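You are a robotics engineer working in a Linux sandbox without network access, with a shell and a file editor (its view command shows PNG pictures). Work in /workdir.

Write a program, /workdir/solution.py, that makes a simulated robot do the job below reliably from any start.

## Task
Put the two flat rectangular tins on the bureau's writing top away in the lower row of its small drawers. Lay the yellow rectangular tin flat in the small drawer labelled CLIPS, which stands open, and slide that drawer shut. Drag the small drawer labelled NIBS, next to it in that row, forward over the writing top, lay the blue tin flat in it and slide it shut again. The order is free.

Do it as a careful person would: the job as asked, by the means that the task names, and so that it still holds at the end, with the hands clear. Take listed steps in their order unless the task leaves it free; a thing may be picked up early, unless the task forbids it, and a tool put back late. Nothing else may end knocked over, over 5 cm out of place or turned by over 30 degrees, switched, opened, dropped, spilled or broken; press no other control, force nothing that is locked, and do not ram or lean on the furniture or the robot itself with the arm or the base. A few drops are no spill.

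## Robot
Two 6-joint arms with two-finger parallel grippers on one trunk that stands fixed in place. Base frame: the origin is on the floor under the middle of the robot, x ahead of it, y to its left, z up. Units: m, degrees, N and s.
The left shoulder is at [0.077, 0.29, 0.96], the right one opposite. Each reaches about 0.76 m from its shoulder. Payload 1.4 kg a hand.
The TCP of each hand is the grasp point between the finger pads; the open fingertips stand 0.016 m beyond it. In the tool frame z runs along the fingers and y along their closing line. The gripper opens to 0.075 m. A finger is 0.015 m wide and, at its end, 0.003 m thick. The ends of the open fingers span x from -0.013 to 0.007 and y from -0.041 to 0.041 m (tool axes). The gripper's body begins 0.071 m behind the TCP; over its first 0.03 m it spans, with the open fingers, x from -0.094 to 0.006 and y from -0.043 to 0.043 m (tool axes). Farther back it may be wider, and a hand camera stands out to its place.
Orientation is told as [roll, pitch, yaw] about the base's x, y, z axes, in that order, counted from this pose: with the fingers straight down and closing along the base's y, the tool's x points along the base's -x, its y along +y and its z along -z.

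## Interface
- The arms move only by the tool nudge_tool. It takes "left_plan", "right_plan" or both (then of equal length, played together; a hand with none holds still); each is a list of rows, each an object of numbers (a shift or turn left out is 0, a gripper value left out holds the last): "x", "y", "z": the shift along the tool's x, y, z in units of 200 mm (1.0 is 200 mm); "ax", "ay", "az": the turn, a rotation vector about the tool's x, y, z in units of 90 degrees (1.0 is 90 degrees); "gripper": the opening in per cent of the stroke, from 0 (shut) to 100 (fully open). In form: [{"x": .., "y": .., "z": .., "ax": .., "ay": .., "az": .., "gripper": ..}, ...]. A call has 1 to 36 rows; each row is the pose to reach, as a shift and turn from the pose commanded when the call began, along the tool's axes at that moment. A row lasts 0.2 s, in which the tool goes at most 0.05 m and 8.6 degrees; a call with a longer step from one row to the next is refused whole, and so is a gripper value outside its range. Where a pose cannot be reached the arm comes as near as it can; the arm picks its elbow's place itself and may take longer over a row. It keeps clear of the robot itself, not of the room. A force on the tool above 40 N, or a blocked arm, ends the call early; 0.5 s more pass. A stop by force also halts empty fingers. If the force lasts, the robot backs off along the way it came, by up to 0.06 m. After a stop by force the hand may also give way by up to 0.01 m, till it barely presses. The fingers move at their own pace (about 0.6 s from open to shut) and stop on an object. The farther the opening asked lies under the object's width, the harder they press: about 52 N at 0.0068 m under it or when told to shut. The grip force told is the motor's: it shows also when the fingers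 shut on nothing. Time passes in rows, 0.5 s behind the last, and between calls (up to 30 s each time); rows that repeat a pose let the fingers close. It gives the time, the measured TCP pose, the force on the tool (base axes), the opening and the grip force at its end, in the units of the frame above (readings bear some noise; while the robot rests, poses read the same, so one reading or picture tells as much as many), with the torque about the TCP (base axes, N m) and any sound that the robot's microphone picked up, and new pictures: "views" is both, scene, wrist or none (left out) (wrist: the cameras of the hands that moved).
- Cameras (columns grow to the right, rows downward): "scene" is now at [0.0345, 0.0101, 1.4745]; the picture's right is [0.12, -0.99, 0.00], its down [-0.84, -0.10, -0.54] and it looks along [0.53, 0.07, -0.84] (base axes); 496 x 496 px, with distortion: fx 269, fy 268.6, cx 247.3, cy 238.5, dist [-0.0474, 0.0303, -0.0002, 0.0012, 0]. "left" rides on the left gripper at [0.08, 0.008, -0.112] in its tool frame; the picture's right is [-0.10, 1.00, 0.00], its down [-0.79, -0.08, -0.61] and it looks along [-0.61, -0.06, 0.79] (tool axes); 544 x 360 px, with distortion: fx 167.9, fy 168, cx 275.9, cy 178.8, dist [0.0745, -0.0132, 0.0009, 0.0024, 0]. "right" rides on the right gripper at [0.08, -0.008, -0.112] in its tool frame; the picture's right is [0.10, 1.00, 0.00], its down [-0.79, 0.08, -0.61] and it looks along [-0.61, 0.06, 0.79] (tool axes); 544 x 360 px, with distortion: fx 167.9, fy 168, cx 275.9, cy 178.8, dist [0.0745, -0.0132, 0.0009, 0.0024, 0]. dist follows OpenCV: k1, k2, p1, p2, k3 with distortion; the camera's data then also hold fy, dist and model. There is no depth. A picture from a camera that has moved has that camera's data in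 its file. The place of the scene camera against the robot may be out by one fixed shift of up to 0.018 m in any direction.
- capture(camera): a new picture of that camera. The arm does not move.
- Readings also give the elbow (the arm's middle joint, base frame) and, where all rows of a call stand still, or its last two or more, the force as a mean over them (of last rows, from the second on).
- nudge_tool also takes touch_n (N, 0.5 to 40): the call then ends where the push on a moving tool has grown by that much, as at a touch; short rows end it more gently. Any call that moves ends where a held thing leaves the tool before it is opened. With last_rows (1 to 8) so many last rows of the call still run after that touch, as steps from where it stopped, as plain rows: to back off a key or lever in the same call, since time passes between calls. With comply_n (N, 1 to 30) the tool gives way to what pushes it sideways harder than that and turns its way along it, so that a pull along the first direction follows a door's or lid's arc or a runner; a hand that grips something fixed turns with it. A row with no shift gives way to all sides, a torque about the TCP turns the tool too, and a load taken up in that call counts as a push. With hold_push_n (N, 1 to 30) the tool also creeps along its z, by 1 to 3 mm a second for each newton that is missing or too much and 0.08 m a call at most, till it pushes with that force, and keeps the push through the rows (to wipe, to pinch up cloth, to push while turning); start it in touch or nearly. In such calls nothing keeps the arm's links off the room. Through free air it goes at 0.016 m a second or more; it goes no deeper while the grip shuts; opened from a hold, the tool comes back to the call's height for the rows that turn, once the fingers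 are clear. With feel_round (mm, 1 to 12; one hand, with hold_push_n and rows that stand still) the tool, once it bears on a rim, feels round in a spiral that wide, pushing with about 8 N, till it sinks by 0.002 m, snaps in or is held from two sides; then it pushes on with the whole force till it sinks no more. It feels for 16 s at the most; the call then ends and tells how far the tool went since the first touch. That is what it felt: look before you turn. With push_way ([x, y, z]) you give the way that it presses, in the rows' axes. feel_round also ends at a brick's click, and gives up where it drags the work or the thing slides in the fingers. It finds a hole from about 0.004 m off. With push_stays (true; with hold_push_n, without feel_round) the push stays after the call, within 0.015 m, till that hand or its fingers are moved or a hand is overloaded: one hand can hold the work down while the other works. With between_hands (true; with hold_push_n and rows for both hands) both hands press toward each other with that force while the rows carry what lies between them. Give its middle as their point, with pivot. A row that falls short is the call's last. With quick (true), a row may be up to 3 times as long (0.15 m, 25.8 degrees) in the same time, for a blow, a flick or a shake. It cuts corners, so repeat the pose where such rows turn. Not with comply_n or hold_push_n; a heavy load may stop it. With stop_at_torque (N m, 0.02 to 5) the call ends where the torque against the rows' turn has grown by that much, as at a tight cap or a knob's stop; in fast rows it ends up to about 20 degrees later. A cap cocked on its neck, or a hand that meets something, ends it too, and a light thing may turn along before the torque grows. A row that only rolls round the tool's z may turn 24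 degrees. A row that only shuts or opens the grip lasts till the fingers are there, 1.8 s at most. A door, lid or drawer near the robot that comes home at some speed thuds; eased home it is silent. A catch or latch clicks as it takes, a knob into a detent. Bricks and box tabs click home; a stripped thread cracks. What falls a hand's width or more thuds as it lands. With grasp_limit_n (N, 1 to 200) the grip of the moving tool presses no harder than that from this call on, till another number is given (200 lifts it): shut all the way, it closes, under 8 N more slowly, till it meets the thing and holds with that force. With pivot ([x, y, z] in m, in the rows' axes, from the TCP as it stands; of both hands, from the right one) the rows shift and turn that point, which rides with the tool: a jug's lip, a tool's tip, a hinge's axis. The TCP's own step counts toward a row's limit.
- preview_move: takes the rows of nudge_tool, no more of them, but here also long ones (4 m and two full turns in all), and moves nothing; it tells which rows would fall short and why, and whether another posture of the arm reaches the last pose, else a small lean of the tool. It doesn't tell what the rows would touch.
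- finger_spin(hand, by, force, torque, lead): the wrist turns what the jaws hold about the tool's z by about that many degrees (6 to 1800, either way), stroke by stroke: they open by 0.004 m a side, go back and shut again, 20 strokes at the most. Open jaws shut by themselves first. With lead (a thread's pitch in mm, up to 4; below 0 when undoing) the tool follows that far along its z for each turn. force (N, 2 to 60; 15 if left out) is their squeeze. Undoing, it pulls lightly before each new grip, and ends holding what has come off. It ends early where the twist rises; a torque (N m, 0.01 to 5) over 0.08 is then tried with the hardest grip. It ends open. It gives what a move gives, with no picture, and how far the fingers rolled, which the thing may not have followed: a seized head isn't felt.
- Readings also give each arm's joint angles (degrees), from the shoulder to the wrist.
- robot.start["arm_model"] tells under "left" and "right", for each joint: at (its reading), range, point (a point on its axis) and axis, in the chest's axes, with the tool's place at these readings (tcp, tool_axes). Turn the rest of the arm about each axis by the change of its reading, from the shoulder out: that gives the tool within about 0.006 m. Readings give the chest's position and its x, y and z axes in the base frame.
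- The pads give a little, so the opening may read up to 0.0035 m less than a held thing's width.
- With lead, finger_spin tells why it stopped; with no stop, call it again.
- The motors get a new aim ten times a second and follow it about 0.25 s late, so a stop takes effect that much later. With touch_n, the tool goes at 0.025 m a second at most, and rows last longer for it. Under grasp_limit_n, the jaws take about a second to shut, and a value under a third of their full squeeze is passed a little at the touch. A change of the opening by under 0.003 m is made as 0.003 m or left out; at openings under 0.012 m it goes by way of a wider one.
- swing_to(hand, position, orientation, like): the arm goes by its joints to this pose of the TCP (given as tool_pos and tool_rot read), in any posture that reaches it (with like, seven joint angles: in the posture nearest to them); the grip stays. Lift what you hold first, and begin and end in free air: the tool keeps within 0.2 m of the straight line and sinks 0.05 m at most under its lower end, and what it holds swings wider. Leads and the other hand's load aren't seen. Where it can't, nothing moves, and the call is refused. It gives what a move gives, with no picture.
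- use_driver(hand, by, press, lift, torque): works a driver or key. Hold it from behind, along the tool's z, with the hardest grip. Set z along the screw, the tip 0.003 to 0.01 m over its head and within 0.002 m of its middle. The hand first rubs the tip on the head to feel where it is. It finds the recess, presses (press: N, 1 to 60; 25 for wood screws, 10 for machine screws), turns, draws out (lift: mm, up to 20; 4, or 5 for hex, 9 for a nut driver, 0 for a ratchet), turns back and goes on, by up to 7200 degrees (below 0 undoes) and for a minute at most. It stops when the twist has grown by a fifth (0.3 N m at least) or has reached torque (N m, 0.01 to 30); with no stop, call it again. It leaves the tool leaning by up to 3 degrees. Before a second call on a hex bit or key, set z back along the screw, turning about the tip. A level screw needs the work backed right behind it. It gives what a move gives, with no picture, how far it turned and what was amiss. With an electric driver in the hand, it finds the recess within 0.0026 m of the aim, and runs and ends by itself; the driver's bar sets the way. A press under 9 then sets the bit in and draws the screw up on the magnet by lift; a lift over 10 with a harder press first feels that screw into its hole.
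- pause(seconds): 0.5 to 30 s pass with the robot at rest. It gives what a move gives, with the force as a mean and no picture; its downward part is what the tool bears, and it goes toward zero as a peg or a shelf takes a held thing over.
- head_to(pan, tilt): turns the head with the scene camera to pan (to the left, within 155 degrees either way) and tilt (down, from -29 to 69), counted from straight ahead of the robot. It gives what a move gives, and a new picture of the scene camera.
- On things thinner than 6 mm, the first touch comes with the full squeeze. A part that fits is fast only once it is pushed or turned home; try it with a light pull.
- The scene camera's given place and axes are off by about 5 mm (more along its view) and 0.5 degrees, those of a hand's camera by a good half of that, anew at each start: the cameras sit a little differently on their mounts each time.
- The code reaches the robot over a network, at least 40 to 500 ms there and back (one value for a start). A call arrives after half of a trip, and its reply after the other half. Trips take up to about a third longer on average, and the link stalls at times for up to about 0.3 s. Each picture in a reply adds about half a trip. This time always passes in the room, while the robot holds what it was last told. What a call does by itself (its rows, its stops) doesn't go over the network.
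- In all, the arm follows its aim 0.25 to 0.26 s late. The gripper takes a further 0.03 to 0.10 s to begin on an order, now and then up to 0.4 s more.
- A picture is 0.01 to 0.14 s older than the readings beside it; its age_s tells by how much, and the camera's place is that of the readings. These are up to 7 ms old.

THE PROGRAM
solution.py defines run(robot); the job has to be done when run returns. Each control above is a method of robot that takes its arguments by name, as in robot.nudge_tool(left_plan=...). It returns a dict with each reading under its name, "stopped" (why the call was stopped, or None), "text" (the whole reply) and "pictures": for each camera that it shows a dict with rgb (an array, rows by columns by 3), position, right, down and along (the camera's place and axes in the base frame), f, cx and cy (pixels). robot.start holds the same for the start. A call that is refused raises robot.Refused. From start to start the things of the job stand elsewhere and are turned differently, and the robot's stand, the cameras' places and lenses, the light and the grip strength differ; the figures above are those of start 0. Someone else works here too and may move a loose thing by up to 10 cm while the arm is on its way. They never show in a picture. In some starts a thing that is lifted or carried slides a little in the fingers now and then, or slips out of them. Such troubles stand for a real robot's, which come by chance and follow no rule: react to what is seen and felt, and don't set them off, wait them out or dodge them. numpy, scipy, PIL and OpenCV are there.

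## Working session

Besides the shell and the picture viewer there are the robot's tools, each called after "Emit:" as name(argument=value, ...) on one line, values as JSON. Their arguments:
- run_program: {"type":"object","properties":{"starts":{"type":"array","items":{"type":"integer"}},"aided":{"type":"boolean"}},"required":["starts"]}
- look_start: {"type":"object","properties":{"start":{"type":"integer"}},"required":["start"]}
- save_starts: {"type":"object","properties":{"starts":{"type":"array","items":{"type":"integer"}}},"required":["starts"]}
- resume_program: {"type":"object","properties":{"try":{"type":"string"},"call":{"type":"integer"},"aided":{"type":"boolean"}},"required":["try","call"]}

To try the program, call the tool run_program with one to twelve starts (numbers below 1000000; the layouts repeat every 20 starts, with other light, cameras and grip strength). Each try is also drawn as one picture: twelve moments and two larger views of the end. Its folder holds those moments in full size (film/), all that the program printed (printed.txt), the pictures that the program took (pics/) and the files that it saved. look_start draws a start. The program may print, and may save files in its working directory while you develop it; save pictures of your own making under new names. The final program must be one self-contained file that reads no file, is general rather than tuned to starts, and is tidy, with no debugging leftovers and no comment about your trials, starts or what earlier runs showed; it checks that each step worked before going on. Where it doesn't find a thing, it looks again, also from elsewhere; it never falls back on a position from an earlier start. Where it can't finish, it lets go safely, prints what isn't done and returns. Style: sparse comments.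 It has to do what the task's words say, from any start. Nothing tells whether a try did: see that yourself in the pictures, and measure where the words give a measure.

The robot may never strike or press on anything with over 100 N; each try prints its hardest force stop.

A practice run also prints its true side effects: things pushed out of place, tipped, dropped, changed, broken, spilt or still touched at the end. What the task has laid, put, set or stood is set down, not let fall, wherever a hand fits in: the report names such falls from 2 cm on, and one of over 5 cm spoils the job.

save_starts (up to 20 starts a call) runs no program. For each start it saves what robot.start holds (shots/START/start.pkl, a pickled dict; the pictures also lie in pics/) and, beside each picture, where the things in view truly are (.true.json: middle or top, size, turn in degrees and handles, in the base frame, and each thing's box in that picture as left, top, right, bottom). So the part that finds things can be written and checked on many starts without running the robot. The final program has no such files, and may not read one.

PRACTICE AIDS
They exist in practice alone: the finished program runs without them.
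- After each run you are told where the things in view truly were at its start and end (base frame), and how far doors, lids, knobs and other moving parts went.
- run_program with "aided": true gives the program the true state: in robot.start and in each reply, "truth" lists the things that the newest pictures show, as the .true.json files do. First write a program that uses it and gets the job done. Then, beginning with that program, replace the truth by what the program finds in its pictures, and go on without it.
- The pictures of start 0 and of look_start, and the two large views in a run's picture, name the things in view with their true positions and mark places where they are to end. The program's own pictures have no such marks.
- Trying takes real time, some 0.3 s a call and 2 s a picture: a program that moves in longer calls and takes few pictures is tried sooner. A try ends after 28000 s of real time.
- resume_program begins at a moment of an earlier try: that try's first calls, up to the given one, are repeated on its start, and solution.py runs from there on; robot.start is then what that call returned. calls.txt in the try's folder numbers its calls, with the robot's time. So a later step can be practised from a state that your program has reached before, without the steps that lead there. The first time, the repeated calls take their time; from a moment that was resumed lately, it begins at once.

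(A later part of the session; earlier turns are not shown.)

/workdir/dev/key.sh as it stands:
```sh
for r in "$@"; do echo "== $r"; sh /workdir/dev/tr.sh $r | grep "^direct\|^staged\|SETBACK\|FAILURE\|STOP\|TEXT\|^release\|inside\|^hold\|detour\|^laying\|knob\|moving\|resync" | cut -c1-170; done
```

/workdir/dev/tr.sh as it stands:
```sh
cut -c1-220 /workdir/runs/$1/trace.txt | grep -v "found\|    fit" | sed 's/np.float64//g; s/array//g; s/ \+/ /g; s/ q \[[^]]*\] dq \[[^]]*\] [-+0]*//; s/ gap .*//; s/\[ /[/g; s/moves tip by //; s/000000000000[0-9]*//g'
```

```bash
cd /workdir/dev; sh key.sh 017_start1 017_start12 017_start19 | tr -d '()' | cut -c1-150; sh tr.sh 017_start1 | head -62 | tr -d '()' | cut -c1-130
```

```text
== 017_start1
direct yellow 1.1 right 0, 40.0, 0.013 False
 STOP stopped in row 5 right hand: the held thing left the tool; the commanded pose is now the measured one
 resync
SETBACK the tin slipped out of the fingers
direct yellow 1.1 right 0, 40.0, 0.013 False
laying [-37.4 156.9 815. ] 1.1
 STOP stopped in row 10 right hand: the held thing left the tool; the commanded pose is now the measured one
 resync
SETBACK the tin slipped out of the fingers
 inside False
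 inside False
 inside False
 inside False
FAILURE the yellow tin is not seen
hold [[1.3, 4.1, -0.6], 5.8, 'right']
direct blue 1.1 right 0, 40.0, 0.013 True
staged 5.5 right 0, 5.0, -0.007 [-200., -85.], -45
hold [[45.8, -0.9, 12.9], 4.7, 'right']
direct blue 1.1 right 0, 40.0, 0.013 False
 knob 0.0213
 STOP stopped in row 11 right hand: the force on the tool changed by as much as was asked; the commanded pose now lies on the row's line, as far along
 resync
direct blue 1.1 right 0, 40.0, 0.013 False
laying [-36.6 1.7 813.8] 1.3
release [-0.4 0.2 0.3] [-48.2 2. 802.6]
 inside True
hold [[-0. , 0. , 10.3, 4.5, 47.1], 15.8, 'right']
 STOP stopped in row 16 right hand: the force on the tool changed by as much as was asked; the commanded pose now lies on the row's line, as far along
 TEXT ['heard: thud']
 resync
 inside False
 inside False
 inside False
 inside False
FAILURE the yellow tin is not seen
== 017_start12
direct yellow 37.5 left 0, 35.0, 0.013 False
staged 34.8 left 0, 30.0, -0.007 [-230., 165.], -45
SETBACK the tin lies elsewhere now
direct yellow 37.5 left 0, 35.0, 0.013 False
staged 34.1 left 0, 40.0, -0.007 [-230., 65.], -15
laying [-48.3 171.8 856.5] 41.2
release [-1.6 0.2 -0.4] [-52.9 171.1 841.8]
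 inside True
hold [[0.1, 0. , 22.4, -2.2, -72.5], 15.0, 'left', [-0.1, 0. , 22.5, -3.5, 84.8], 15.9, 'right']
 STOP stopped in row 4 left hand: the force on the tool changed by as much as was asked; the commanded pose now lies on the row's line, as far along a
 resync
hold [[0.1, 0. , 28.1, -1.7, -76.7], 15.6, 'left', [-0. , 0. , 26.6, -1.1, 73.1], 17.7, 'right']
 STOP stopped in row 9 left hand: the force on the tool changed by as much as was asked; the commanded pose now lies on the row's line, as far along a
 resync
hold [[0.1, 0. , 26.8, -2.5, -77. ], 18.5, 'left', [-0. , 0. , 26.6, -1.1, 73.1], 17.7, 'right']
 STOP stopped in row 13 left hand: the force on the tool changed by as much as was asked; the commanded pose now lies on the row's line, as far along 
 resync
hold [[67.6, -7.8, 13.3], 4.0, 'right']
direct blue 12.0 right 0, 30.0, 0.013 True
staged 12.0 right 0, 20.0, 0.002999999999999999 [-245., 115.], 90
hold [[66.7, -8.8, 12.7], 4.0, 'right']
direct blue 12.0 right 0, 30.0, 0.013 False
 knob 0.0211
 STOP stopped in row 9 right hand: the force on the tool changed by as much as was asked; the commanded pose now lies on the row's line, as far along 
 resync
direct blue 12.0 right 0, 30.0, 0.013 False
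laying [-27.1 -8.4 827.6] 11.7
release [2.1 1.2 5. ] [-30.3 -7.1 817.6]
 STOP stopped in row 6 right hand: the force on the tool passed its limit at 40 N the readings are from after the stop; the commanded pose is now the 
 resync
 inside True
hold [[-0. , 0. , 21.6, 3.1, 90.1], 17.2, 'right']
 STOP stopped in row 8 right hand: the force on the tool changed by as much as was asked; the commanded pose now lies on the row's line, as far along 
 resync
== 017_start19
direct yellow inf None None False
staged inf None None False
hold [[-0.1, 0. , 7.2, 15.4, 17. ], 15.4, 'right']
hold [[28. , 6.9, -2.3], 6.7, 'right']
direct yellow inf None None True
staged 16.2 right 1, 35.0, -0.005 [-170., -35.], -30
hold [[27.2, 7.2, -2.9], 6.7, 'right']
direct yellow 16.2 right 2, 10.0, 0.013 False
 knob 0.0214
 STOP stopped in row 3 right hand: the force on the tool changed by as much as was asked; the commanded pose now lies on the row's line, as far along 
 resync
hold [[25.6, 10.8, -4. ], 6.8, 'right']
direct yellow 16.2 right 2, 10.0, 0.013 False
 knob 0.0213
direct yellow 16.2 right 2, 10.0, 0.013 False
laying [-44.1 153.6 835.2] 16.4
release [1.2 2.8 7.7] [-51.2 158.6 825. ]
 inside True
hold [[-0.1, 0. , 13.5, 20.9, -51.2], 16.3, 'right']
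 STOP stopped in row 2 right hand: the force on the tool changed by as much as was asked; the commanded pose now lies on the row's line, as far along 
 resync
hold [[-0.1, -0. , 1.6, 23. , -46.2], 15.9, 'right']
 STOP stopped in row 36 right hand: the force on the tool changed by as much as was asked; the commanded pose now lies on the row's line, as far along
 TEXT ['heard: thud']
 resync
hold [[40.9, 6.6, -1.3], 4.7, 'right']
direct blue 1.1 right 0, 40.0, 0.013 False
 knob 0.0214
 STOP stopped in row 18 right hand: the force on the tool changed by as much as was asked; the commanded pose now lies on the row's line, as far along
 resync
direct blue 1.1 right 0, 40.0, 0.013 False
laying [-36.4 -0. 812.2] 1.7
release [0.1 -0.1 1.1] [-44.5 -0.1 803.8]
 inside True
hold [[0. , 0. , 10. , 18.1, -76.7], 20.1, 'right']
 STOP stopped in row 4 right hand: the force on the tool changed by as much as was asked; the commanded pose now lies on the row's line, as far along 
 resync
hold [[-0.1, 0. , 7.1, 13.9, -71.8], 15.6, 'right']
 STOP stopped in row 29 right hand: the force on the tool changed by as much as was asked; the commanded pose now lies on the row's line, as far along
 TEXT ['heard: thud']
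 resync
 l t4 at [328. 299.4 1029.2] err [-0.7 -0.6 2.4] F [1.6, -1.9, 3.5]
 r t8 at [327.4 -301.8 1029.1] err [-1.3 -1.8 2.3] F [0.8, -0.9, 2.6]
bureau [461.1 -616.3] -44.8 5
 r t14 at [-202.4 -41.8 956.5] err [-0.4 -0.9 -0.3] F [-3.0, 1.5, -1.2]
 fix 129/133 [-3.6 5.9 -2.1]
 look 1 at [-205.9 -35.9 954.4]
 spot yellow [-254.2, 173.6], 11.1
 spot blue [-199.6, -16.4], -30.9
direct yellow 1.1 right 0, 40.0, 0.013 False
 r t21 at [-279.1 169.7 834.4] err [0.1 1. 1.7] F [0.4, -1.8, 1.7]
 fix 80/86 [2.3 -2.1 0.8]
 look 2 at [-276.9 167.7 835.2]
 spot yellow [-254. , 175.7], 12.0
 r t23 at [-260.4 173.9 812.3] err [0.5 -0.3 1.5] F [-3.0, 0.7, 0.9]
 fix 70/72 [-0.7 1. -0.3]
 look 3 at [-261.1 174.9 811.9]
 spot yellow [-253.1, 175.7], 12.8
 r t26 at [-245.3 178. 793.9] err [-0. 0.5 1.2] F [-3.3, 0.8, 0.6]
 fix 61/64 [0.5 -0.1 0. ]
 look 4 at [-244.8 177.9 793.9]
 spot yellow [-253.5, 175.8], 13.3
 gripped 0.0431
 STOP stopped in row 5 right hand: the held thing left the tool; the commanded pose is now the measured one
 resync
 synced [-0.2 -0.7 -0.1]
 r t31 at [-259.7 174.4 812.7] err [1.5 -1. -3.9] F [-0.1, -0.8, 0.0]
SETBACK the tin slipped out of the fingers
 r t35 at [-262.8 129. 918.7] err [0.3 0.8 1.6] F [2.7, 0.7, 0.7]
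 fix 126/130 [-0.6 0.6 0. ]
 look 5 at [-263.4 129.6 918.7]
 spot yellow [-260.3, 175.2], 12.0
 spot blue [-198.5, -16.8], -31.0
direct yellow 1.1 right 0, 40.0, 0.013 False
 r t39 at [-287. 168.4 831.7] err [-1.8 -1.5 -1.1] F [-1.8, -1.1, 1.8]
 fix 81/85 [1. -1.3 0.1]
 look 6 at [-285.9 167.1 831.8]
 spot yellow [-261.4, 176. ], 13.0
 r t41 at [-267.4 175.3 812.1] err [0.9 0.8 1.3] F [-2.9, 0.5, 1.7]
 fix 70/73 [-0.5 0.9 0. ]
 look 7 at [-267.9 176.2 812.1]
 spot yellow [-259.5, 175.3], 11.8
 r t44 at [-251.4 176.7 793.3] err [0.2 -0.3 0.5] F [-2.2, -0.1, 1.4]
 fix 63/64 [-0.1 0.4 0.1]
 look 8 at [-251.5 177.1 793.4]
 spot yellow [-259.6, 176.2], 14.2
 gripped 0.0431
 r t48 at [-268.8 175.6 815.6] err [-0.7 -0. -1.1] F [3.9, 0.3, -1.9]
 held [-1.6 -0.3 3.4 -0.4] 0.89 0.84 0.86
 fix 81/82 [0.6 -1.1 -0.3]
 look 9 at [-268.2 174.5 815.2]
laying [-37.4 156.9 815. ] 1.1
 STOP stopped in row 10 right hand: the held thing left the tool; the commanded pose is now the measured one
 resync
 synced [0.1 0.4 -0.1]
 r t53 at [-151.6 150.5 894.9] err [-93.1 -6.2 -11.3] F [3.1, 0.9, 0.4]
SETBACK the tin slipped out of the fingers
 r t57 at [-262.3 129.5 918.8] err [0.9 1.3 1.8] F [3.3, -0.9, 1.0]
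 fix 126/130 [-0. -0. 0.3]
 look 10 at [-262.3 129.5 919.2]
 spot yellow None
 spot blue [-198.1, -16.6], -30.8
 r t61 at [-201.6 33.9 976.8] err [-0.2 0.1 0.1] F [-2.2, 2.4, -1.9]
```

View /workdir/runs/017_start1/film.png

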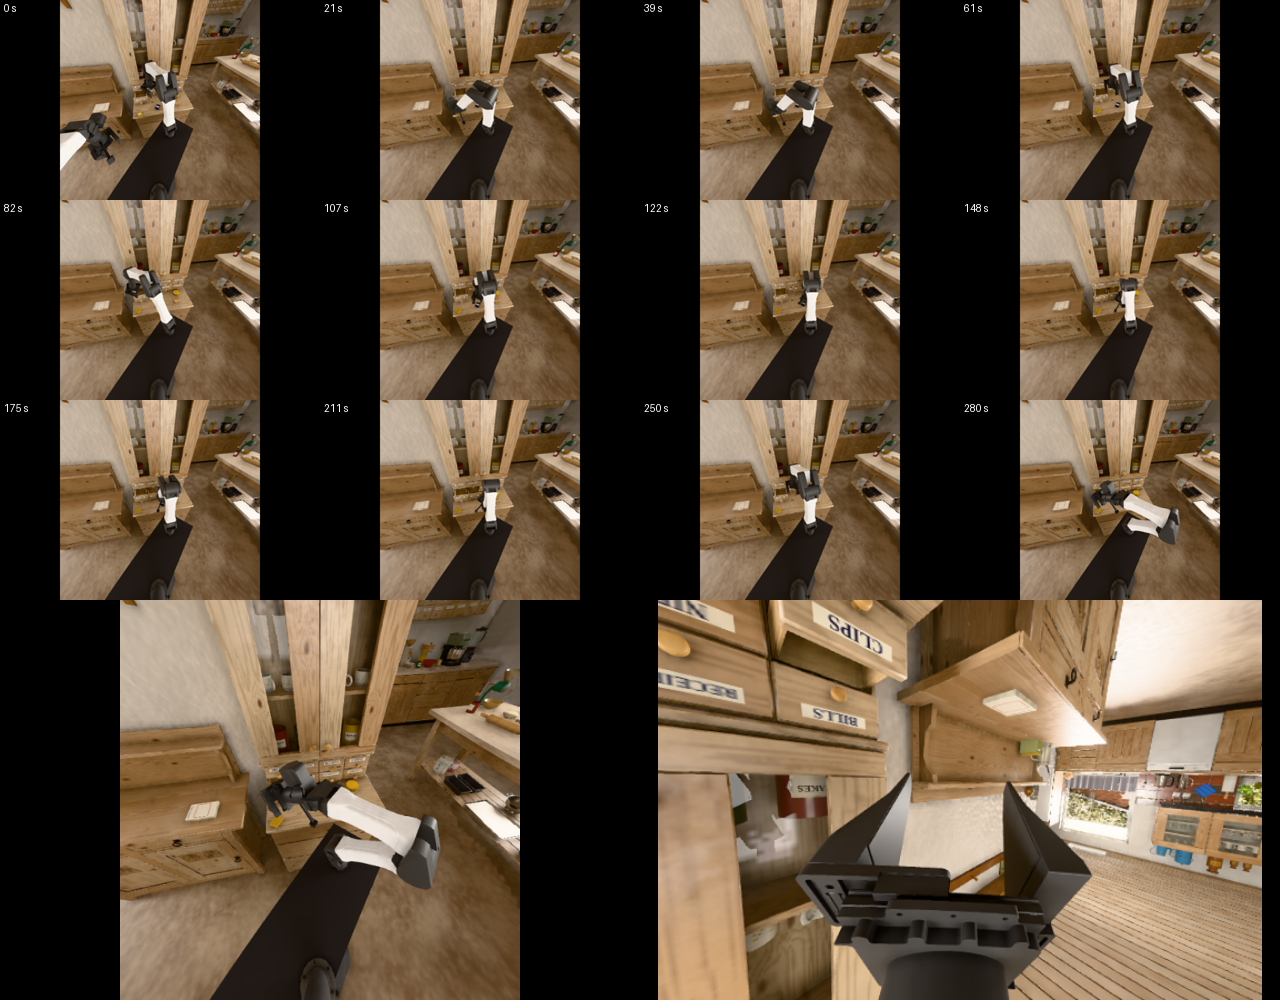

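```bash
cd /workdir; ls; ls runs | tail -8; wc -l dev/p*.py solution.py; cat dev/p1_model.py
```

```text
dev
m0.png
m1.png
pics
runs
shots
solution.py
start0
tab.py
v.png
014_start0
015_start1
015_start12
015_start19
016_start0
017_start1
017_start12
017_start19
   247 dev/p1_model.py
   327 dev/p2_see.py
   177 dev/p3_arm.py
   264 dev/p4_plan.py
   491 dev/p5_job.py
  1529 solution.py
  3035 total
"""Puts the yellow tin away in the CLIPS drawer and the blue tin in the NIBS drawer of the bureau.

The bureau's frame has its origin on the floor under the middle of the shut NIBS front,
x into the bureau, y to the left, z up. Lengths are in metres, angles in degrees.
"""
from contextlib import suppress

import cv2
import numpy as np
from scipy.spatial.transform import Rotation

TOP = 0.775
TOP_X, TOP_Y = (-0.285, 0.0), (-0.395, 0.243)
DRAWER_OF = {"yellow": "CLIPS", "blue": "NIBS"}
COLUMN = {"CLIPS": 0.15, "NIBS": 0.0}
TRAVEL = 0.112
FLOOR = 0.794
RIM = 0.8645
KNOB_Z = 0.806
LABEL_HALF = (0.0465, 0.0099)
LABEL_Z = (0.8397, 0.9247)
TIN_HALF = np.array([0.030, 0.022, 0.007])

FULL_GAP = 0.075
FINGERS_DOWN = np.diag([-1.0, 1.0, -1.0])
UPPER_ARM, FOREARM, WRIST, ELBOW_STRAIGHT = 0.264, 0.2522, 0.074, 13.76
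WRIST_IN_TOOL = np.array([-0.044, 0.0, -0.1663])
JOINT_LOW = np.array([-140.0, -80.0, 27.0, -84.0, 10.0, -113.0])
JOINT_HIGH = np.array([140.0, 110.0, 168.0, 84.0, 170.0, 113.0])
SAG = np.array([0, -0.05, -0.15, 0, 0, 0])
PLAY = np.array([0.25, 0.15, 0.15, 0.45, 0.45, 0.35, 0, 0, 0, 0])
UP = np.array([0.0, 0.0, 1.0])
PARKED = np.array([0.0, -45, 140, 25, 90, 0])

FAR_END = (0.013, 0.005)
MOST_SINK = 0.038
HOVER = 0.04
RELEASE = 0.01
KNOB_GAP = 0.042


from tracing import trace  # BUILD-DROP
class Failure(Exception):
    """A step could not be done."""


class Setback(Failure):
    """A step went wrong in a way that a fresh look and another try may mend."""


# ---------------------------------------------------------------- geometry

def turn(axis, angle):
    a = np.radians(np.asarray(angle, float))
    i, j = [(1, 2), (2, 0), (0, 1)][axis]
    R = np.zeros(a.shape + (3, 3))
    R[..., axis, axis] = 1
    R[..., i, i] = R[..., j, j] = np.cos(a)
    R[..., j, i] = np.sin(a)
    R[..., i, j] = -np.sin(a)
    return R


def pose(position, R):
    position = np.asarray(position, float)
    T = np.zeros(np.broadcast_shapes(position.shape[:-1], R.shape[:-2]) + (4, 4))
    T[..., :3, :3], T[..., :3, 3], T[..., 3, 3] = R, position, 1
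    return T


def inverse(T):
    R = np.swapaxes(T[..., :3, :3], -1, -2)
    return pose(-(R @ T[..., :3, 3:])[..., 0], R)


def apply(T, points):
    return points @ np.swapaxes(T[..., :3, :3], -1, -2) + T[..., None, :3, 3]


def shifted(T, shift):
    return pose(T[..., :3, 3] + shift, T[..., :3, :3])


def nudged(T, change):
    """Shifted by the first three numbers and leaned forward by the fourth."""
    return pose(T[..., :3, 3] + change[..., :3], T[..., :3, :3] @ turn(1, -change[..., 3]))


def from_twist(v):
    return pose(v[..., :3], Rotation.from_rotvec(v[..., 3:], degrees=True).as_matrix())


def to_twist(T):
    return np.concatenate([T[..., :3, 3], Rotation.from_matrix(T[..., :3, :3]).as_rotvec(degrees=True)], -1)


def heading(T):
    return np.degrees(np.arctan2(T[..., 1, 0], T[..., 0, 0]))


def tool_pose(position, tilt, yaw, roll=0.0):
    """Fingers leaning from straight down toward the direction yaw."""
    return pose(position, turn(2, yaw) @ turn(1, -np.asarray(tilt)) @ FINGERS_DOWN @ turn(2, roll))


def line(A, B, count):
    s = np.linspace(0, 1, count + 1)[1:, None]
    return A @ from_twist(to_twist(inverse(A) @ B) * s)


def travel(A, B):
    """The size of a move in metres; a turn of 5 degrees counts like 0.02 m."""
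    twist = to_twist(inverse(A) @ B)
    return np.maximum(np.linalg.norm(twist[..., :3], axis=-1), 0.004 * np.linalg.norm(twist[..., 3:], axis=-1))


def resample(rows, at):
    first = np.minimum(at.astype(int), rows.shape[-2] - 2)
    return rows[..., first, :] + (rows[..., first + 1, :] - rows[..., first, :]) * (at - first)[:, None]


def grid(*axes):
    return [a.ravel() for a in np.meshgrid(*axes, indexing="ij")]


# ---------------------------------------------------------------- the arm's model

def shoulder(side):
    return np.array([0.06, 0.3 * side, 0.96])


def links(side, q):
    """The tool's pose, and the middles of the shoulder, elbow, wrist, roll joint and wrist motor."""
    j1, j2, j3, j4, j5, j6 = np.moveaxis(q, -1, 0)
    plane = turn(2, -side * j1)
    start = shoulder(side) + 0.02 * plane[..., 0]
    elbow = start + UPPER_ARM * (plane @ turn(1, j2))[..., 2]
    wrist = elbow + FOREARM * (plane @ turn(1, j2 + j3 - ELBOW_STRAIGHT))[..., 2]
    last = plane @ turn(1, j2 + j3 + j4)
    centre = wrist + WRIST * last[..., 2]
    R = last @ turn(0, side * (90 - j5)) @ turn(2, -side * j6)
    joints = np.stack([start, elbow, wrist, centre, centre - 0.06 * last[..., 0]], -2)
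    return pose(centre - R @ WRIST_IN_TOOL, R), joints


def forward(side, q):
    return links(side, q)[0]


def solve(side, T, least_elbow=ELBOW_STRAIGHT):
    """Joint angles with the elbow up; a pose that is too far away is drawn in toward the shoulder."""
    R = T[..., :3, :3]
    centre = T[..., :3, 3] + R @ WRIST_IN_TOOL - shoulder(side)
    azimuth = np.degrees(np.arctan2(centre[..., 1], centre[..., 0]))
    local = turn(2, -azimuth) @ R
    pitch = np.arctan2(local[..., 0, 2], local[..., 2, 2]) % (2 * np.pi)
    out = np.hypot(centre[..., 0], centre[..., 1]) - 0.02 - WRIST * np.sin(pitch)
    up = centre[..., 2] - WRIST * np.cos(pitch)
    bend = np.arccos(np.clip((out ** 2 + up ** 2 - UPPER_ARM ** 2 - FOREARM ** 2) / (2 * UPPER_ARM * FOREARM), -1, 1))
    bend = np.maximum(bend, np.radians(least_elbow - ELBOW_STRAIGHT))
    j2 = np.degrees(np.arctan2(out, up) - np.arctan2(FOREARM * np.sin(bend), UPPER_ARM + FOREARM * np.cos(bend)))
    j3 = np.degrees(bend) + ELBOW_STRAIGHT
    rest = turn(1, -np.degrees(pitch)) @ local
    j5 = 90 + side * np.degrees(np.arcsin(np.clip(rest[..., 1, 2], -1, 1)))
    j6 = side * np.degrees(np.arctan2(rest[..., 0, 1], rest[..., 0, 0]))
    return np.stack([-side * azimuth, j2, j3, np.degrees(pitch) - j2 - j3, j5, j6], -1)


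def joint_room(q):
    return np.minimum(q - JOINT_LOW, JOINT_HIGH - q).min(-1)


def finger_section(z):
    """The back edge's x and the thickness of a finger at the tool's z; its straight edge is at x = 0.007."""
    back = np.interp(-z, [-0.016, 0.007, 0.027, 0.04, 0.049, 0.055], [-0.006, -0.024, -0.043, -0.058, -0.077, -0.094])
    return back, np.interp(-z, [-0.013, 0.015, 0.045, 0.055], [0.0016, 0.0069, 0.0197, 0.023])


def finger_points(gap):
    z = np.array([0.016, 0.008, 0, -0.008, -0.017, -0.026, -0.034, -0.041, -0.048, -0.055, -0.063, -0.07])
    back, thick = finger_section(z)
    return np.vstack([np.c_[0.007 + (back - 0.007) * across, side * (gap / 2 + thick * outer), z]
                      for side in (1, -1) for across in (0, 0.5, 1) for outer in (0, 1)])


def hand_balls():
    """Middles and radii of balls in the tool's frame that outline the hand's body and its camera."""
    balls = [(x, y, z, 0) for x, y, z in zip(*grid(np.linspace(0.006, -0.094, 6), np.linspace(-0.043, 0.043, 5), [-0.064]))]
    balls += [(x, y, -0.09, 0) for x, y in zip(*grid([0.006, -0.044, -0.094], [-0.043, 0.043]))]
    balls += [(-0.044, 0, z, 0.03) for z in (-0.115, -0.14, -0.165)] + [(-0.084, 0, -0.1, 0.013)]
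    balls += [(x, 0, -0.117, 0.007) for x in np.arange(-0.005, 0.07, 0.013)]
    balls += [(0.085, y, -0.117, 0.017) for y in (-0.008, 0.008)]
    return np.array(balls)[:, :3], np.array(balls)[:, 3]


def arm_balls(joints):
    start, elbow, wrist, centre, motor = np.moveaxis(joints, -2, 0)
    places = [start + (elbow - start) * s for s in (0.35, 0.6, 0.8, 1)]
    places += [elbow + (wrist - elbow) * s for s in (0.25, 0.5, 0.75, 1)]
    places += [centre, motor, motor + (wrist - centre) * 0.45]
    return np.stack(places, -2), np.array([0.04, 0.04, 0.05, 0.055, 0.05, 0.04, 0.04, 0.045, 0.035, 0.042, 0.042])


def tin_points():
    x, y, z = grid(np.linspace(-1, 1, 7), np.linspace(-1, 1, 5), [-1, 1])
    return np.c_[x, y, z][(abs(x) == 1) | (abs(y) == 1)] * TIN_HALF


def box_distance(points, boxes):
    """Signed distance of each point from the nearest box (x0, x1, y0, y1, z0, z1), up to 0.12."""
    x, y, z = (np.array(c, np.float32) for c in np.moveaxis(points, -1, 0))
    boxes = np.array(boxes, np.float32).reshape(-1, 6)
    low, high = np.array([(c.min(initial=9), c.max(initial=-9)) for c in (x, y, z)]).T
    best = np.full(x.shape, 0.12, np.float32)
    for x0, x1, y0, y1, z0, z1 in boxes[((boxes[:, ::2] < high + 0.12) & (boxes[:, 1::2] > low - 0.12)).all(1)]:
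        a, b, c = np.maximum(x0 - x, x - x1), np.maximum(y0 - y, y - y1), np.maximum(z0 - z, z - z1)
        outside = np.sqrt(np.maximum(a, 0) ** 2 + np.maximum(b, 0) ** 2 + np.maximum(c, 0) ** 2)
        np.minimum(best, outside + np.minimum(np.maximum(a, np.maximum(b, c)), 0), out=best)
    return best


ROBOT_BOXES = [(-0.06, 0.16, -0.4, 0.4, 0.86, 0.9), (-0.075, 0.005, -0.04, 0.04, 0.0, 1.6),
               (0.01, 0.11, 0.25, 0.35, 0.9, 0.99), (0.01, 0.11, -0.35, -0.25, 0.9, 0.99)]
DESK_BOX = (TOP_X[0], 0.2, TOP_Y[0], TOP_Y[1], 0.0, TOP)


def knob_box(y, z, slid=0.0):
    return (-slid - 0.026, -slid, y - 0.011, y + 0.011, z - 0.011, z + 0.011)


def drawer_boxes(name, slid):
    """Front, two sides and knob."""
    y, x = COLUMN[name], -slid
    return [(x, x + 0.018, y - 0.073, y + 0.073, 0.783, RIM),
            (x, x + 0.15, y - 0.07, y - 0.062, 0.785, 0.85), (x, x + 0.15, y + 0.062, y + 0.07, 0.785, 0.85),
            knob_box(y, KNOB_Z, slid)]


# The upper drawers, the other lower ones, the cupboard with its knobs, and the sideboard beside the bureau.
CABINET_BOXES = [(0, 0.2, -0.38, 0.23, RIM, 0.96), (0, 0.2, -0.38, -0.075, TOP, 0.87),
                 (-0.022, 0.2, -0.395, 0.243, 0.955, 1.8), (-0.054, 0, -0.13, -0.02, 1.04, 1.076),
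                 (-0.26, 0.2, 0.35, 1.3, 0.0, 0.82), (0.0, 0.2, 0.35, 1.3, 0.8, 1.25), knob_box(-0.15, KNOB_Z)]
CABINET_BOXES += [knob_box(y, KNOB_Z + 0.085) for y in (0.15, 0, -0.15, -0.3)]
OTHER_THINGS_BOX = (TOP_X[0], 0, TOP_Y[0], -0.16, TOP, 0.81)
HAND_BALLS, TIN_POINTS = hand_balls(), tin_points()
TOP_PROBES = [np.c_[tuple(grid(np.linspace(*x, 6), np.linspace(*y, 6), [TOP + 0.01]))]
              for x, y in (((-0.26, -0.14), (-0.08, 0.22)), ((-0.27, -0.01), (-0.2, 0.23)))]
```

```bash
cd /workdir; cat dev/p2_see.py
```

```text
from p1_model import *  # BUILD-DROP


# ---------------------------------------------------------------- pictures

class View:
    """A picture with its lens and the pose that is told for its camera."""

    def __init__(self, picture):
        self.rgb = np.asarray(picture["rgb"], np.float32)
        u, _, v = np.linalg.svd(np.array([picture["right"], picture["down"], picture["along"]]).T)
        self.T = pose(picture["position"], u @ v)
        self.focus = np.array([picture["f"], picture.get("fy", picture["f"])])
        self.centre = np.array([picture["cx"], picture["cy"]])
        self.dist = np.array(picture.get("dist", np.zeros(5)), float)
        self.free = np.ones(self.rgb.shape[:2], np.float32)

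    def pixels(self, points):
        depth = np.maximum(points[..., 2], 1e-3)
        x, y = points[..., 0] / depth + 1e3 * (points[..., 2] <= 1e-3), points[..., 1] / depth
        r = np.minimum(x * x + y * y, 4.0)
        k1, k2, p1, p2, k3 = self.dist
        gain = 1 + r * (k1 + r * (k2 + r * k3)) + 2 * (p1 * np.clip(y, -2, 2) + p2 * np.clip(x, -2, 2))
        return np.stack([x * gain + p2 * r, y * gain + p1 * r], -1) * self.focus + self.centre

    def shows(self, uv):
        return sample(self.free, uv) > 0.99

    def mix(self, red, green, blue, blur=0.7):
        return cv2.GaussianBlur(self.rgb @ np.float32([red, green, blue]), (0, 0), blur)

    def paper(self, blur=0.7):
        """High on labels, on their ink as on their paper, and low on wood."""
        return self.mix(-1, 0, 1.37, blur)


def sample(image, uv):
    flat = np.clip(uv, -9, 9999).reshape(-1, 2).astype(np.float32)
    padded = np.pad(flat, ((0, -len(flat) % 1024), (0, 0))).reshape(-1, 1024, 2)
    values = cv2.remap(image, padded, None, cv2.INTER_LINEAR)
    return values.reshape((-1,) + image.shape[2:])[:len(flat)].reshape(uv.shape[:-1] + image.shape[2:])


def hidden(eye, points, boxes):
    eye = eye[..., None, :]
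    result = np.zeros((points - eye).shape[:-1], bool)
    for box in np.reshape(boxes, (-1, 3, 2)):
        s = (box - eye[..., None]) / (points - eye + 1e-9)[..., None]
        enter, leave = s.min(-1).max(-1), s.max(-1).min(-1)
        result |= (enter < leave) & (enter < 0.985) & (leave > 0)
    return result


def detail(camera, points, normal):
    """Grows with the number of pixels that a patch at each point takes up."""
    sight = camera[..., None, :3, 3] - points
    return np.maximum(sight @ normal, 0) / np.linalg.norm(sight, axis=-1) ** 3


def search(score, spread, count=400, rounds=5, seed=0):
    """The best parameters near zero, by drawing ever closer round the best ones so far."""
    rng = np.random.default_rng(seed)
    best, width = np.zeros((1, len(spread))), 1.0
    for _ in range(rounds):
        drawn = best[rng.integers(len(best), size=count)] + rng.normal(size=(count, len(spread))) * spread * width
        drawn = np.vstack([best, drawn])
        best, width = drawn[np.argsort(-score(drawn))[:8]], width * 0.55
    return best[0]


def fit_edges(view, image, place, start, covariance, reaches, contrast, first=None, slack=0.0):
    """Fits a model to the edges of a picture that are brighter inside than outside.

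    place(parameters) gives points on the model's edges, points further along them and points
    outside them, in the camera's frame. Reaches count in pixels, or in slack metres where that is more.
    Returns the parameters, their covariance and the edges found.
    """
    p, prior = np.array(start if first is None else first, float), np.linalg.inv(covariance)
    steps = np.sqrt(np.diag(covariance)) * 0.01
    for reach in reaches:
        points = place(p)
        uv, ahead, outside = view.pixels(points)
        unit = np.maximum(slack * view.focus[0] / np.maximum(points[0, :, 2:], 0.04), 1)
        normal = (ahead - uv)[:, ::-1] * [1, -1]
        normal *= (np.sign(((outside - uv) * normal).sum(1)) / (np.linalg.norm(normal, axis=1) + 1e-9))[:, None]
        offsets = np.arange(-reach - 1.5, reach + 1.6, 0.5)
        track = uv[:, None] + (normal * unit)[:, None] * offsets[:, None]
        profile = sample(image, track)
        drop = profile[:, :-4] - profile[:, 4:]
        peaks = drop[:, 1:-1] * (drop[:, 1:-1] >= np.maximum(drop[:, :-2], drop[:, 2:]))
        at = 1 + np.argmax(peaks * np.exp(-0.35 * (offsets[3:-3] / reach) ** 2), axis=1)
        before, peak, after = (drop[np.arange(len(uv)), at + k] for k in (-1, 0, 1))
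        miss = offsets[at + 2] + 0.25 * np.clip((after - before) / np.maximum(2 * peak - before - after, 1e-6), -2, 2)
        good = view.shows(track).all(1) & (peak > contrast) & (peak >= np.maximum(before, after))
        J = np.stack([((view.pixels(place(p + d)[0]) - uv) * normal / unit).sum(1) / d.sum() for d in np.diag(steps)], 1)
        move = np.zeros(len(p))
        for scale in (reach, reach / 2, reach / 4, reach / 4):
            weight = good * np.minimum(peak / (3 * contrast), 1) / (1 + ((miss - J @ move) / max(scale, 0.5)) ** 2) ** 2
            information = prior + (J.T * weight) @ J
            move = np.linalg.solve(information, (J.T * weight) @ miss - prior @ (p - start))
        p = p + move
    return p, np.linalg.inv(information), good & (abs(miss - J @ move) < 1)


# ---------------------------------------------------------------- the bureau's labels

def label_edges(slid):
    """Points on the rims of the eight labels, points further along the rims and points outside them."""
    rim = [((0, s, side), (0, 0, side)) for s in np.linspace(-0.88, 0.88, 9) for side in (1, -1)]
    rim += [((0, side, s), (0, side, 0)) for s in np.linspace(-0.55, 0.55, 3) for side in (1, -1)]
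    points, outward = np.array(rim).transpose(1, 0, 2)
    middles = np.array([(0.0, y, z) for z in LABEL_Z for y in (0.15, 0, -0.15, -0.3)])
    middles[:2, 0] = -np.asarray(slid)
    points = (middles[:, None] + points * (0, *LABEL_HALF)).reshape(-1, 3)
    outward = np.tile(outward, (8, 1))
    return np.stack([points, points + 0.002 * np.cross(outward, (1, 0, 0)), points + 0.004 * outward])


def contrast_along(view, image, inside, outside):
    """How much brighter the picture is at the inside points, and where it shows both kinds."""
    uv = view.pixels(np.stack([inside, outside]))
    values = sample(image, uv)
    return values[0] - values[1], view.shows(uv).all(0)


def find_bureau(view):
    """The bureau's pose from a head picture, and the number of its labels that are seen there."""
    image, cell = view.paper(), 0.005
    xs, ys = np.arange(0.25, 1.1, cell), np.arange(-0.9, 0.9, cell)
    plane = np.stack(np.meshgrid(xs, ys, [0], indexing="ij"), -1)[:, :, 0]
    best, found = -1, None
    for yaw in range(-180, 180, 3):
        frame, total = pose(view.T[:3, 3] * (1, 1, 0), turn(2, yaw)), 0
        for z in LABEL_Z:
            uv = view.pixels(apply(inverse(view.T) @ shifted(frame, z * UP), plane))
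            flat = sample(image, uv)
            bar, gap = cv2.blur(flat, (15, 1)), cv2.blur(flat, (5, 1))
            around = np.max([np.roll(bar, 6, 0), np.roll(bar, -6, 0), np.roll(gap, 15, 1), np.roll(gap, -15, 1)], 0)
            label = np.sqrt(np.clip(bar - around, 0, 40) * cv2.erode(sample(view.free, uv), np.ones((5, 19))))
            total += sum(np.roll(label, -round(y / cell), 1) for y in (0.15, 0, -0.15, -0.3))
            if z == LABEL_Z[0]:
                total += np.roll(label, (round(TRAVEL / cell), -30), (0, 1)) - np.roll(label, -30, 1)
        if total.max() > best:
            best, found = total.max(), frame @ pose(plane.reshape(-1, 3)[total.argmax()], np.eye(3))
    edges = label_edges((TRAVEL, 0))

    def bureau(p):
        return found @ pose((p[0], p[1], 0), turn(2, p[2]))

    p, _, agree = fit_edges(view, image, lambda p: apply(inverse(view.T) @ bureau(p), edges),
                            np.zeros(3), np.diag([0.01, 0.01, 2]) ** 2, (2, 2), 4)
    return bureau(p), int((agree.reshape(8, -1).mean(1) > 0.55).sum())


# ---------------------------------------------------------------- the hand in its own picture

def hand_outline(gap):
    """Convex parts that cover the hand."""
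    fingers = np.split(finger_points(gap), 2)
    blocks = [((0.007, -0.094), 0.024 + gap / 2, (-0.06, -0.071)), ((0.007, -0.094), 0.045, (-0.064, -0.09)),
              ((-0.014, -0.07), 0.03, (-0.09, -0.16))]
    return fingers + [np.c_[tuple(grid(x, (-y, y), z))] for x, y, z in blocks]


def blank_out(view, parts, grow):
    covered = np.zeros(view.free.shape, np.uint8)
    for points in parts:
        cv2.fillConvexPoly(covered, cv2.convexHull(view.pixels(points).round().astype(np.int32)), 1)
    view.free *= 1 - cv2.dilate(covered, cv2.getStructuringElement(cv2.MORPH_ELLIPSE, (2 * grow + 1,) * 2))


def fit_mount(view, mount, side):
    """Where a hand's camera truly sits on the tool, from the outline of the open fingers."""
    def outline(step):
        outer, inner = np.linspace(-0.052, 0.012, 17) + step, np.linspace(-0.026, 0.011, 12) + step
        back = np.interp(inner, [-0.035, 0.002, 0.012], [-0.041, -0.0175, -0.008])
        one = np.vstack([np.c_[0.007 + 0 * outer, FULL_GAP / 2 + finger_section(outer)[1], outer],
                         np.c_[back, FULL_GAP / 2 + 0 * inner, inner]])
        slide = [(0.007, side * y + step, -0.0642) for y in np.linspace(0.006, 0.02, 5)]
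        return np.vstack([one, one * (1, -1, 1), slide])

    outward = np.repeat([(0, 1, 0), (0, -1, 0), (0, -1, 0), (0, 1, 0), (0, 0, 1)], [17, 12, 17, 12, 5], 0)
    edges = np.stack([outline(0), outline(0.0005), outline(0) + 0.002 * outward])
    image, spread = view.mix(-2, 0, 1), np.array([0.003, 0.003, 0.004, 0.25, 0.25, 0.25])

    def score(p):
        to_camera = inverse(mount @ from_twist(p))
        contrast, _ = contrast_along(view, image, apply(to_camera, 2 * edges[0] - edges[2]), apply(to_camera, edges[2]))
        return np.clip(contrast, -60, 60).mean(1)

    first = search(score, spread * (1.3, 1.3, 1.3, 0, 0, 0))
    p, _, agree = fit_edges(view, image, lambda p: apply(inverse(mount @ from_twist(p)), edges),
                            np.zeros(6), np.diag(spread) ** 2, (4, 3, 2), 15, first)
    return mount @ from_twist(p), agree.mean()


# ---------------------------------------------------------------- the tins

def tint(view, camera, colour):
    """How yellow or dark blue each pixel is against the wood of the writing top."""
    x, y = grid(np.linspace(-0.27, -0.01, 14), np.linspace(-0.38, 0.23, 30))
    uv = view.pixels(apply(inverse(camera), np.c_[x, y, 0 * x + TOP]))
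    uv = uv[view.shows(uv)]
    wood = np.median(sample(view.rgb, uv) if len(uv) > 30 else view.rgb[view.free > 0], 0) + 1
    more, less = np.eye(3)[[1, 2] if colour == "yellow" else [2, 0]] / wood
    hue = 180 * view.mix(*(more - less)) / (view.mix(*(more + less)) + 1.5)
    return hue if colour == "yellow" else hue + 28 * np.clip(0.9 - view.mix(*less), 0, 1)


def cast(T, rays):
    """Which rays meet the paint and which the label of a tin that has the pose T in the camera's frame."""
    eyes = inverse(T)[..., :3, 3:].astype(np.float32)
    ways = np.swapaxes(T[..., :3, :3], -1, -2).astype(np.float32) @ rays.T + np.float32(1e-9)
    middle, half = -eyes / ways, abs(np.float32(TIN_HALF - 0.0003)[:, None] / ways)
    enter = (middle - half).max(-2)
    hit = enter < (middle + half).min(-2)
    x, y, z = np.moveaxis(eyes + ways * enter[..., None, :], -2, 0)
    label = hit & (abs(x) < 0.0085) & (abs(y) < 0.0175) & (z > 0.006)
    return hit & ~label, label


def fit_tin(view, image, camera, place, spread, screens):
    """Fits place(parameters), a tin's pose, to the tinted patch round it.

    Also gives the share of the tin that is in view, how well patch and paint overlap, and how plain the label is.
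    """
    p, scatter = np.zeros(len(spread)), np.random.default_rng(0).uniform(-2, 2, (40, len(spread)))
    for width in (spread, np.minimum(spread, np.where(spread < 0.1, 0.003, 6))):
        points = apply(inverse(camera) @ place(p + scatter * width), 1.15 * TIN_POINTS[::3]).reshape(-1, 3)
        ahead = np.clip(points[:, :2] / np.maximum(points[:, 2:], 0.02), -2, 2)
        rays = np.c_[tuple(grid(*np.linspace(ahead.min(0), ahead.max(0), 40).T, [1]))].astype(np.float32)
        uv = view.pixels(rays)
        shown = view.shows(uv) & ~screened(camera, rays, place(p), screens)
        values = sample(image, uv)
        if (values[shown] > 22).sum() < 20:
            return p, 0.0, 0.0, 0.0
        low, high = np.percentile(values[shown], 25), np.median(values[shown & (values > 22)])
        middle = (min(low, high - 16) + high) / 2
        weight = np.clip((values - middle) / (0.6 * (high - middle)), -0.7, 1)[shown]

        def score(step):
            paint, label = cast(inverse(camera) @ place(p + step), rays[shown])
            return (paint - 0.5 * label) @ weight - 0.002 * abs(weight).sum() * (((p + step) / spread) ** 2).sum(1) / 4

        p = p + search(score, width, 200, 6)
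    paint, label = cast(inverse(camera) @ place(p), rays)
    seen, paint, label = shown[paint].mean() if paint.any() else 0.0, paint[shown], label[shown]
    overlap = (paint & (weight > 0)).sum() / max((paint | (weight > 0)).sum(), 1)
    return p, seen, overlap, high - np.median(values[shown][label]) if label.sum() > 15 else np.inf


def screened(camera, rays, tin, screens):
    """Which rays meet a screen before they reach the middle plane of a tin."""
    ways, eye, up = rays @ camera[:3, :3].T, camera[:3, 3], tin[:3, 2]
    reach = np.clip(((tin[:3, 3] - eye) @ up) / (ways @ up + 1e-9), 0, None)
    far = np.linalg.norm(tin[:3, 3] - eye) / np.linalg.norm(ways, axis=1)
    return hidden(eye, eye + ways * np.clip(reach, far - 0.025, far + 0.02)[:, None], screens)


def lying_tin(view, image, camera, guess, spread, screens, least_label):
    """The pose of a tin that lies flat near guess, and how well it is seen there."""
    def lying(p):
        return shifted(guess, p * (1, 1, 0)) @ pose(np.zeros(3), turn(2, p[..., 2]))

    p, seen, overlap, label = fit_tin(view, image, camera, lying, np.array(spread), screens)
    trace("    fit", lying(p)[:2, 3] * 1000, np.round([seen * 100, overlap * 100, label]))  # BUILD-DROP
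    plain = overlap > 0.55 and label > least_label and detail(camera, lying(p)[None, :3, 3], UP)[0] > 2.8
    return lying(p), overlap * seen * plain


def find_tin(view, camera, colour, screens, guess=None):
    """The pose of a tin that lies flat on the writing top, or None."""
    image = tint(view, camera, colour)
    found = [(None, 0.35)]
    if guess is not None:
        found.append(lying_tin(view, image, camera, guess, (0.005, 0.005, 6), screens, -9))
        if found[-1][1] > 0.6:
            return found[-1][0]
    (x0, x1), (y0, y1) = TOP_X, TOP_Y
    xs, ys = np.arange(x0, x1, 0.004), np.arange(y0, y1, 0.004)
    plane = np.c_[tuple(grid(xs, ys, [TOP + 0.011]))]
    uv = view.pixels(apply(inverse(camera), plane))
    shown = view.shows(uv) & ~hidden(camera[:3, 3], plane, screens)
    flat = (np.clip(sample(image, uv), 0, 45) * shown).reshape(len(xs), -1)
    heat = (cv2.GaussianBlur(flat, (0, 0), 3.5) - 0.7 * cv2.GaussianBlur(flat, (0, 0), 10)).ravel()
    while heat.max() > 5 and len(found) < 6:
        middle = np.append(plane[heat.argmax(), :2], TOP + TIN_HALF[2])
        heat[np.linalg.norm(plane - middle, axis=1) < 0.04] = 0
        tin, quality = lying_tin(view, image, camera, pose(middle, np.eye(3)), (0.013, 0.013, 70), screens, 12)
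        found.append((tin, quality * (x0 < tin[0, 3] < x1 and y0 < tin[1, 3] < y1)))
    trace("    found", colour, [round(float(f[1]), 2) for f in found[1:]])  # BUILD-DROP
    return max(found, key=lambda entry: entry[1])[0]


def drawer_opening(view, camera, name, screens):
    """How far a drawer stands out, from its label; None where the label isn't seen well."""
    image, index = view.paper(), list(COLUMN).index(name)
    edges = label_edges((0, 0)).reshape(3, 8, -1, 3)[:, index]
    slid = np.arange(-0.002, TRAVEL + 0.006, 0.001)
    rims, beside = (e - slid[:, None, None] * (1, 0, 0) for e in edges[::2])
    contrast, seen = contrast_along(view, image, *apply(inverse(camera), np.stack([2 * rims - beside, beside])))
    seen &= ~hidden(camera[:3, 3], rims.reshape(-1, 3), screens).reshape(seen.shape)
    best = np.argmax((np.clip(contrast, -20, 20) * seen).sum(1))
    if seen[best].mean() < 0.4:
        return None
    p, doubt, agree = fit_edges(view, image, lambda p: apply(inverse(camera), edges[:, seen[best]] - p),
                                np.array([slid[best], 0, 0]), np.diag([0.006, 0.001, 0.001]) ** 2, (4, 3, 2), 6, slack=0.0007)
    return float(p[0]) if agree.mean() > 0.7 and doubt[0, 0] < 0.0018 ** 2 else None


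def lies_inside(view, camera, name, screens):
    """Whether a drawer shows the label of a tin in its true size at the height of a tin that lies flat."""
    xs, ys = np.arange(-0.1, 0.04, 0.001), COLUMN[name] + np.arange(-0.062, 0.062, 0.001)
    plane = np.c_[tuple(grid(xs, ys, [FLOOR + 2 * TIN_HALF[2]]))]
    uv = view.pixels(apply(inverse(camera), plane))
    shown = (view.shows(uv) & ~hidden(camera[:3, 3], plane, screens)).reshape(len(xs), -1)
    shown = cv2.erode(shown.astype(np.uint8), np.ones((5, 5))) > 0
    if shown.sum() < 1500:
        return False
    white = sample(view.mix(0, 0, 1, 0.5), uv).reshape(shown.shape) * shown
    wood, paper = np.median(white[shown]), np.sort(white[shown])[-150]
    bright = cv2.morphologyEx((white > 0.55 * wood + 0.45 * paper).astype(np.uint8), cv2.MORPH_CLOSE, np.ones((3, 3)))
    for outline in cv2.findContours(bright, cv2.RETR_EXTERNAL, cv2.CHAIN_APPROX_SIMPLE)[0]:
        short, long = sorted(cv2.minAreaRect(outline)[1])
        if 12 < short < 20 and 29 < long < 38 and cv2.contourArea(outline) > 0.82 * short * long:
            return bool(paper > 1.8 * wood + 12)
    return False
```

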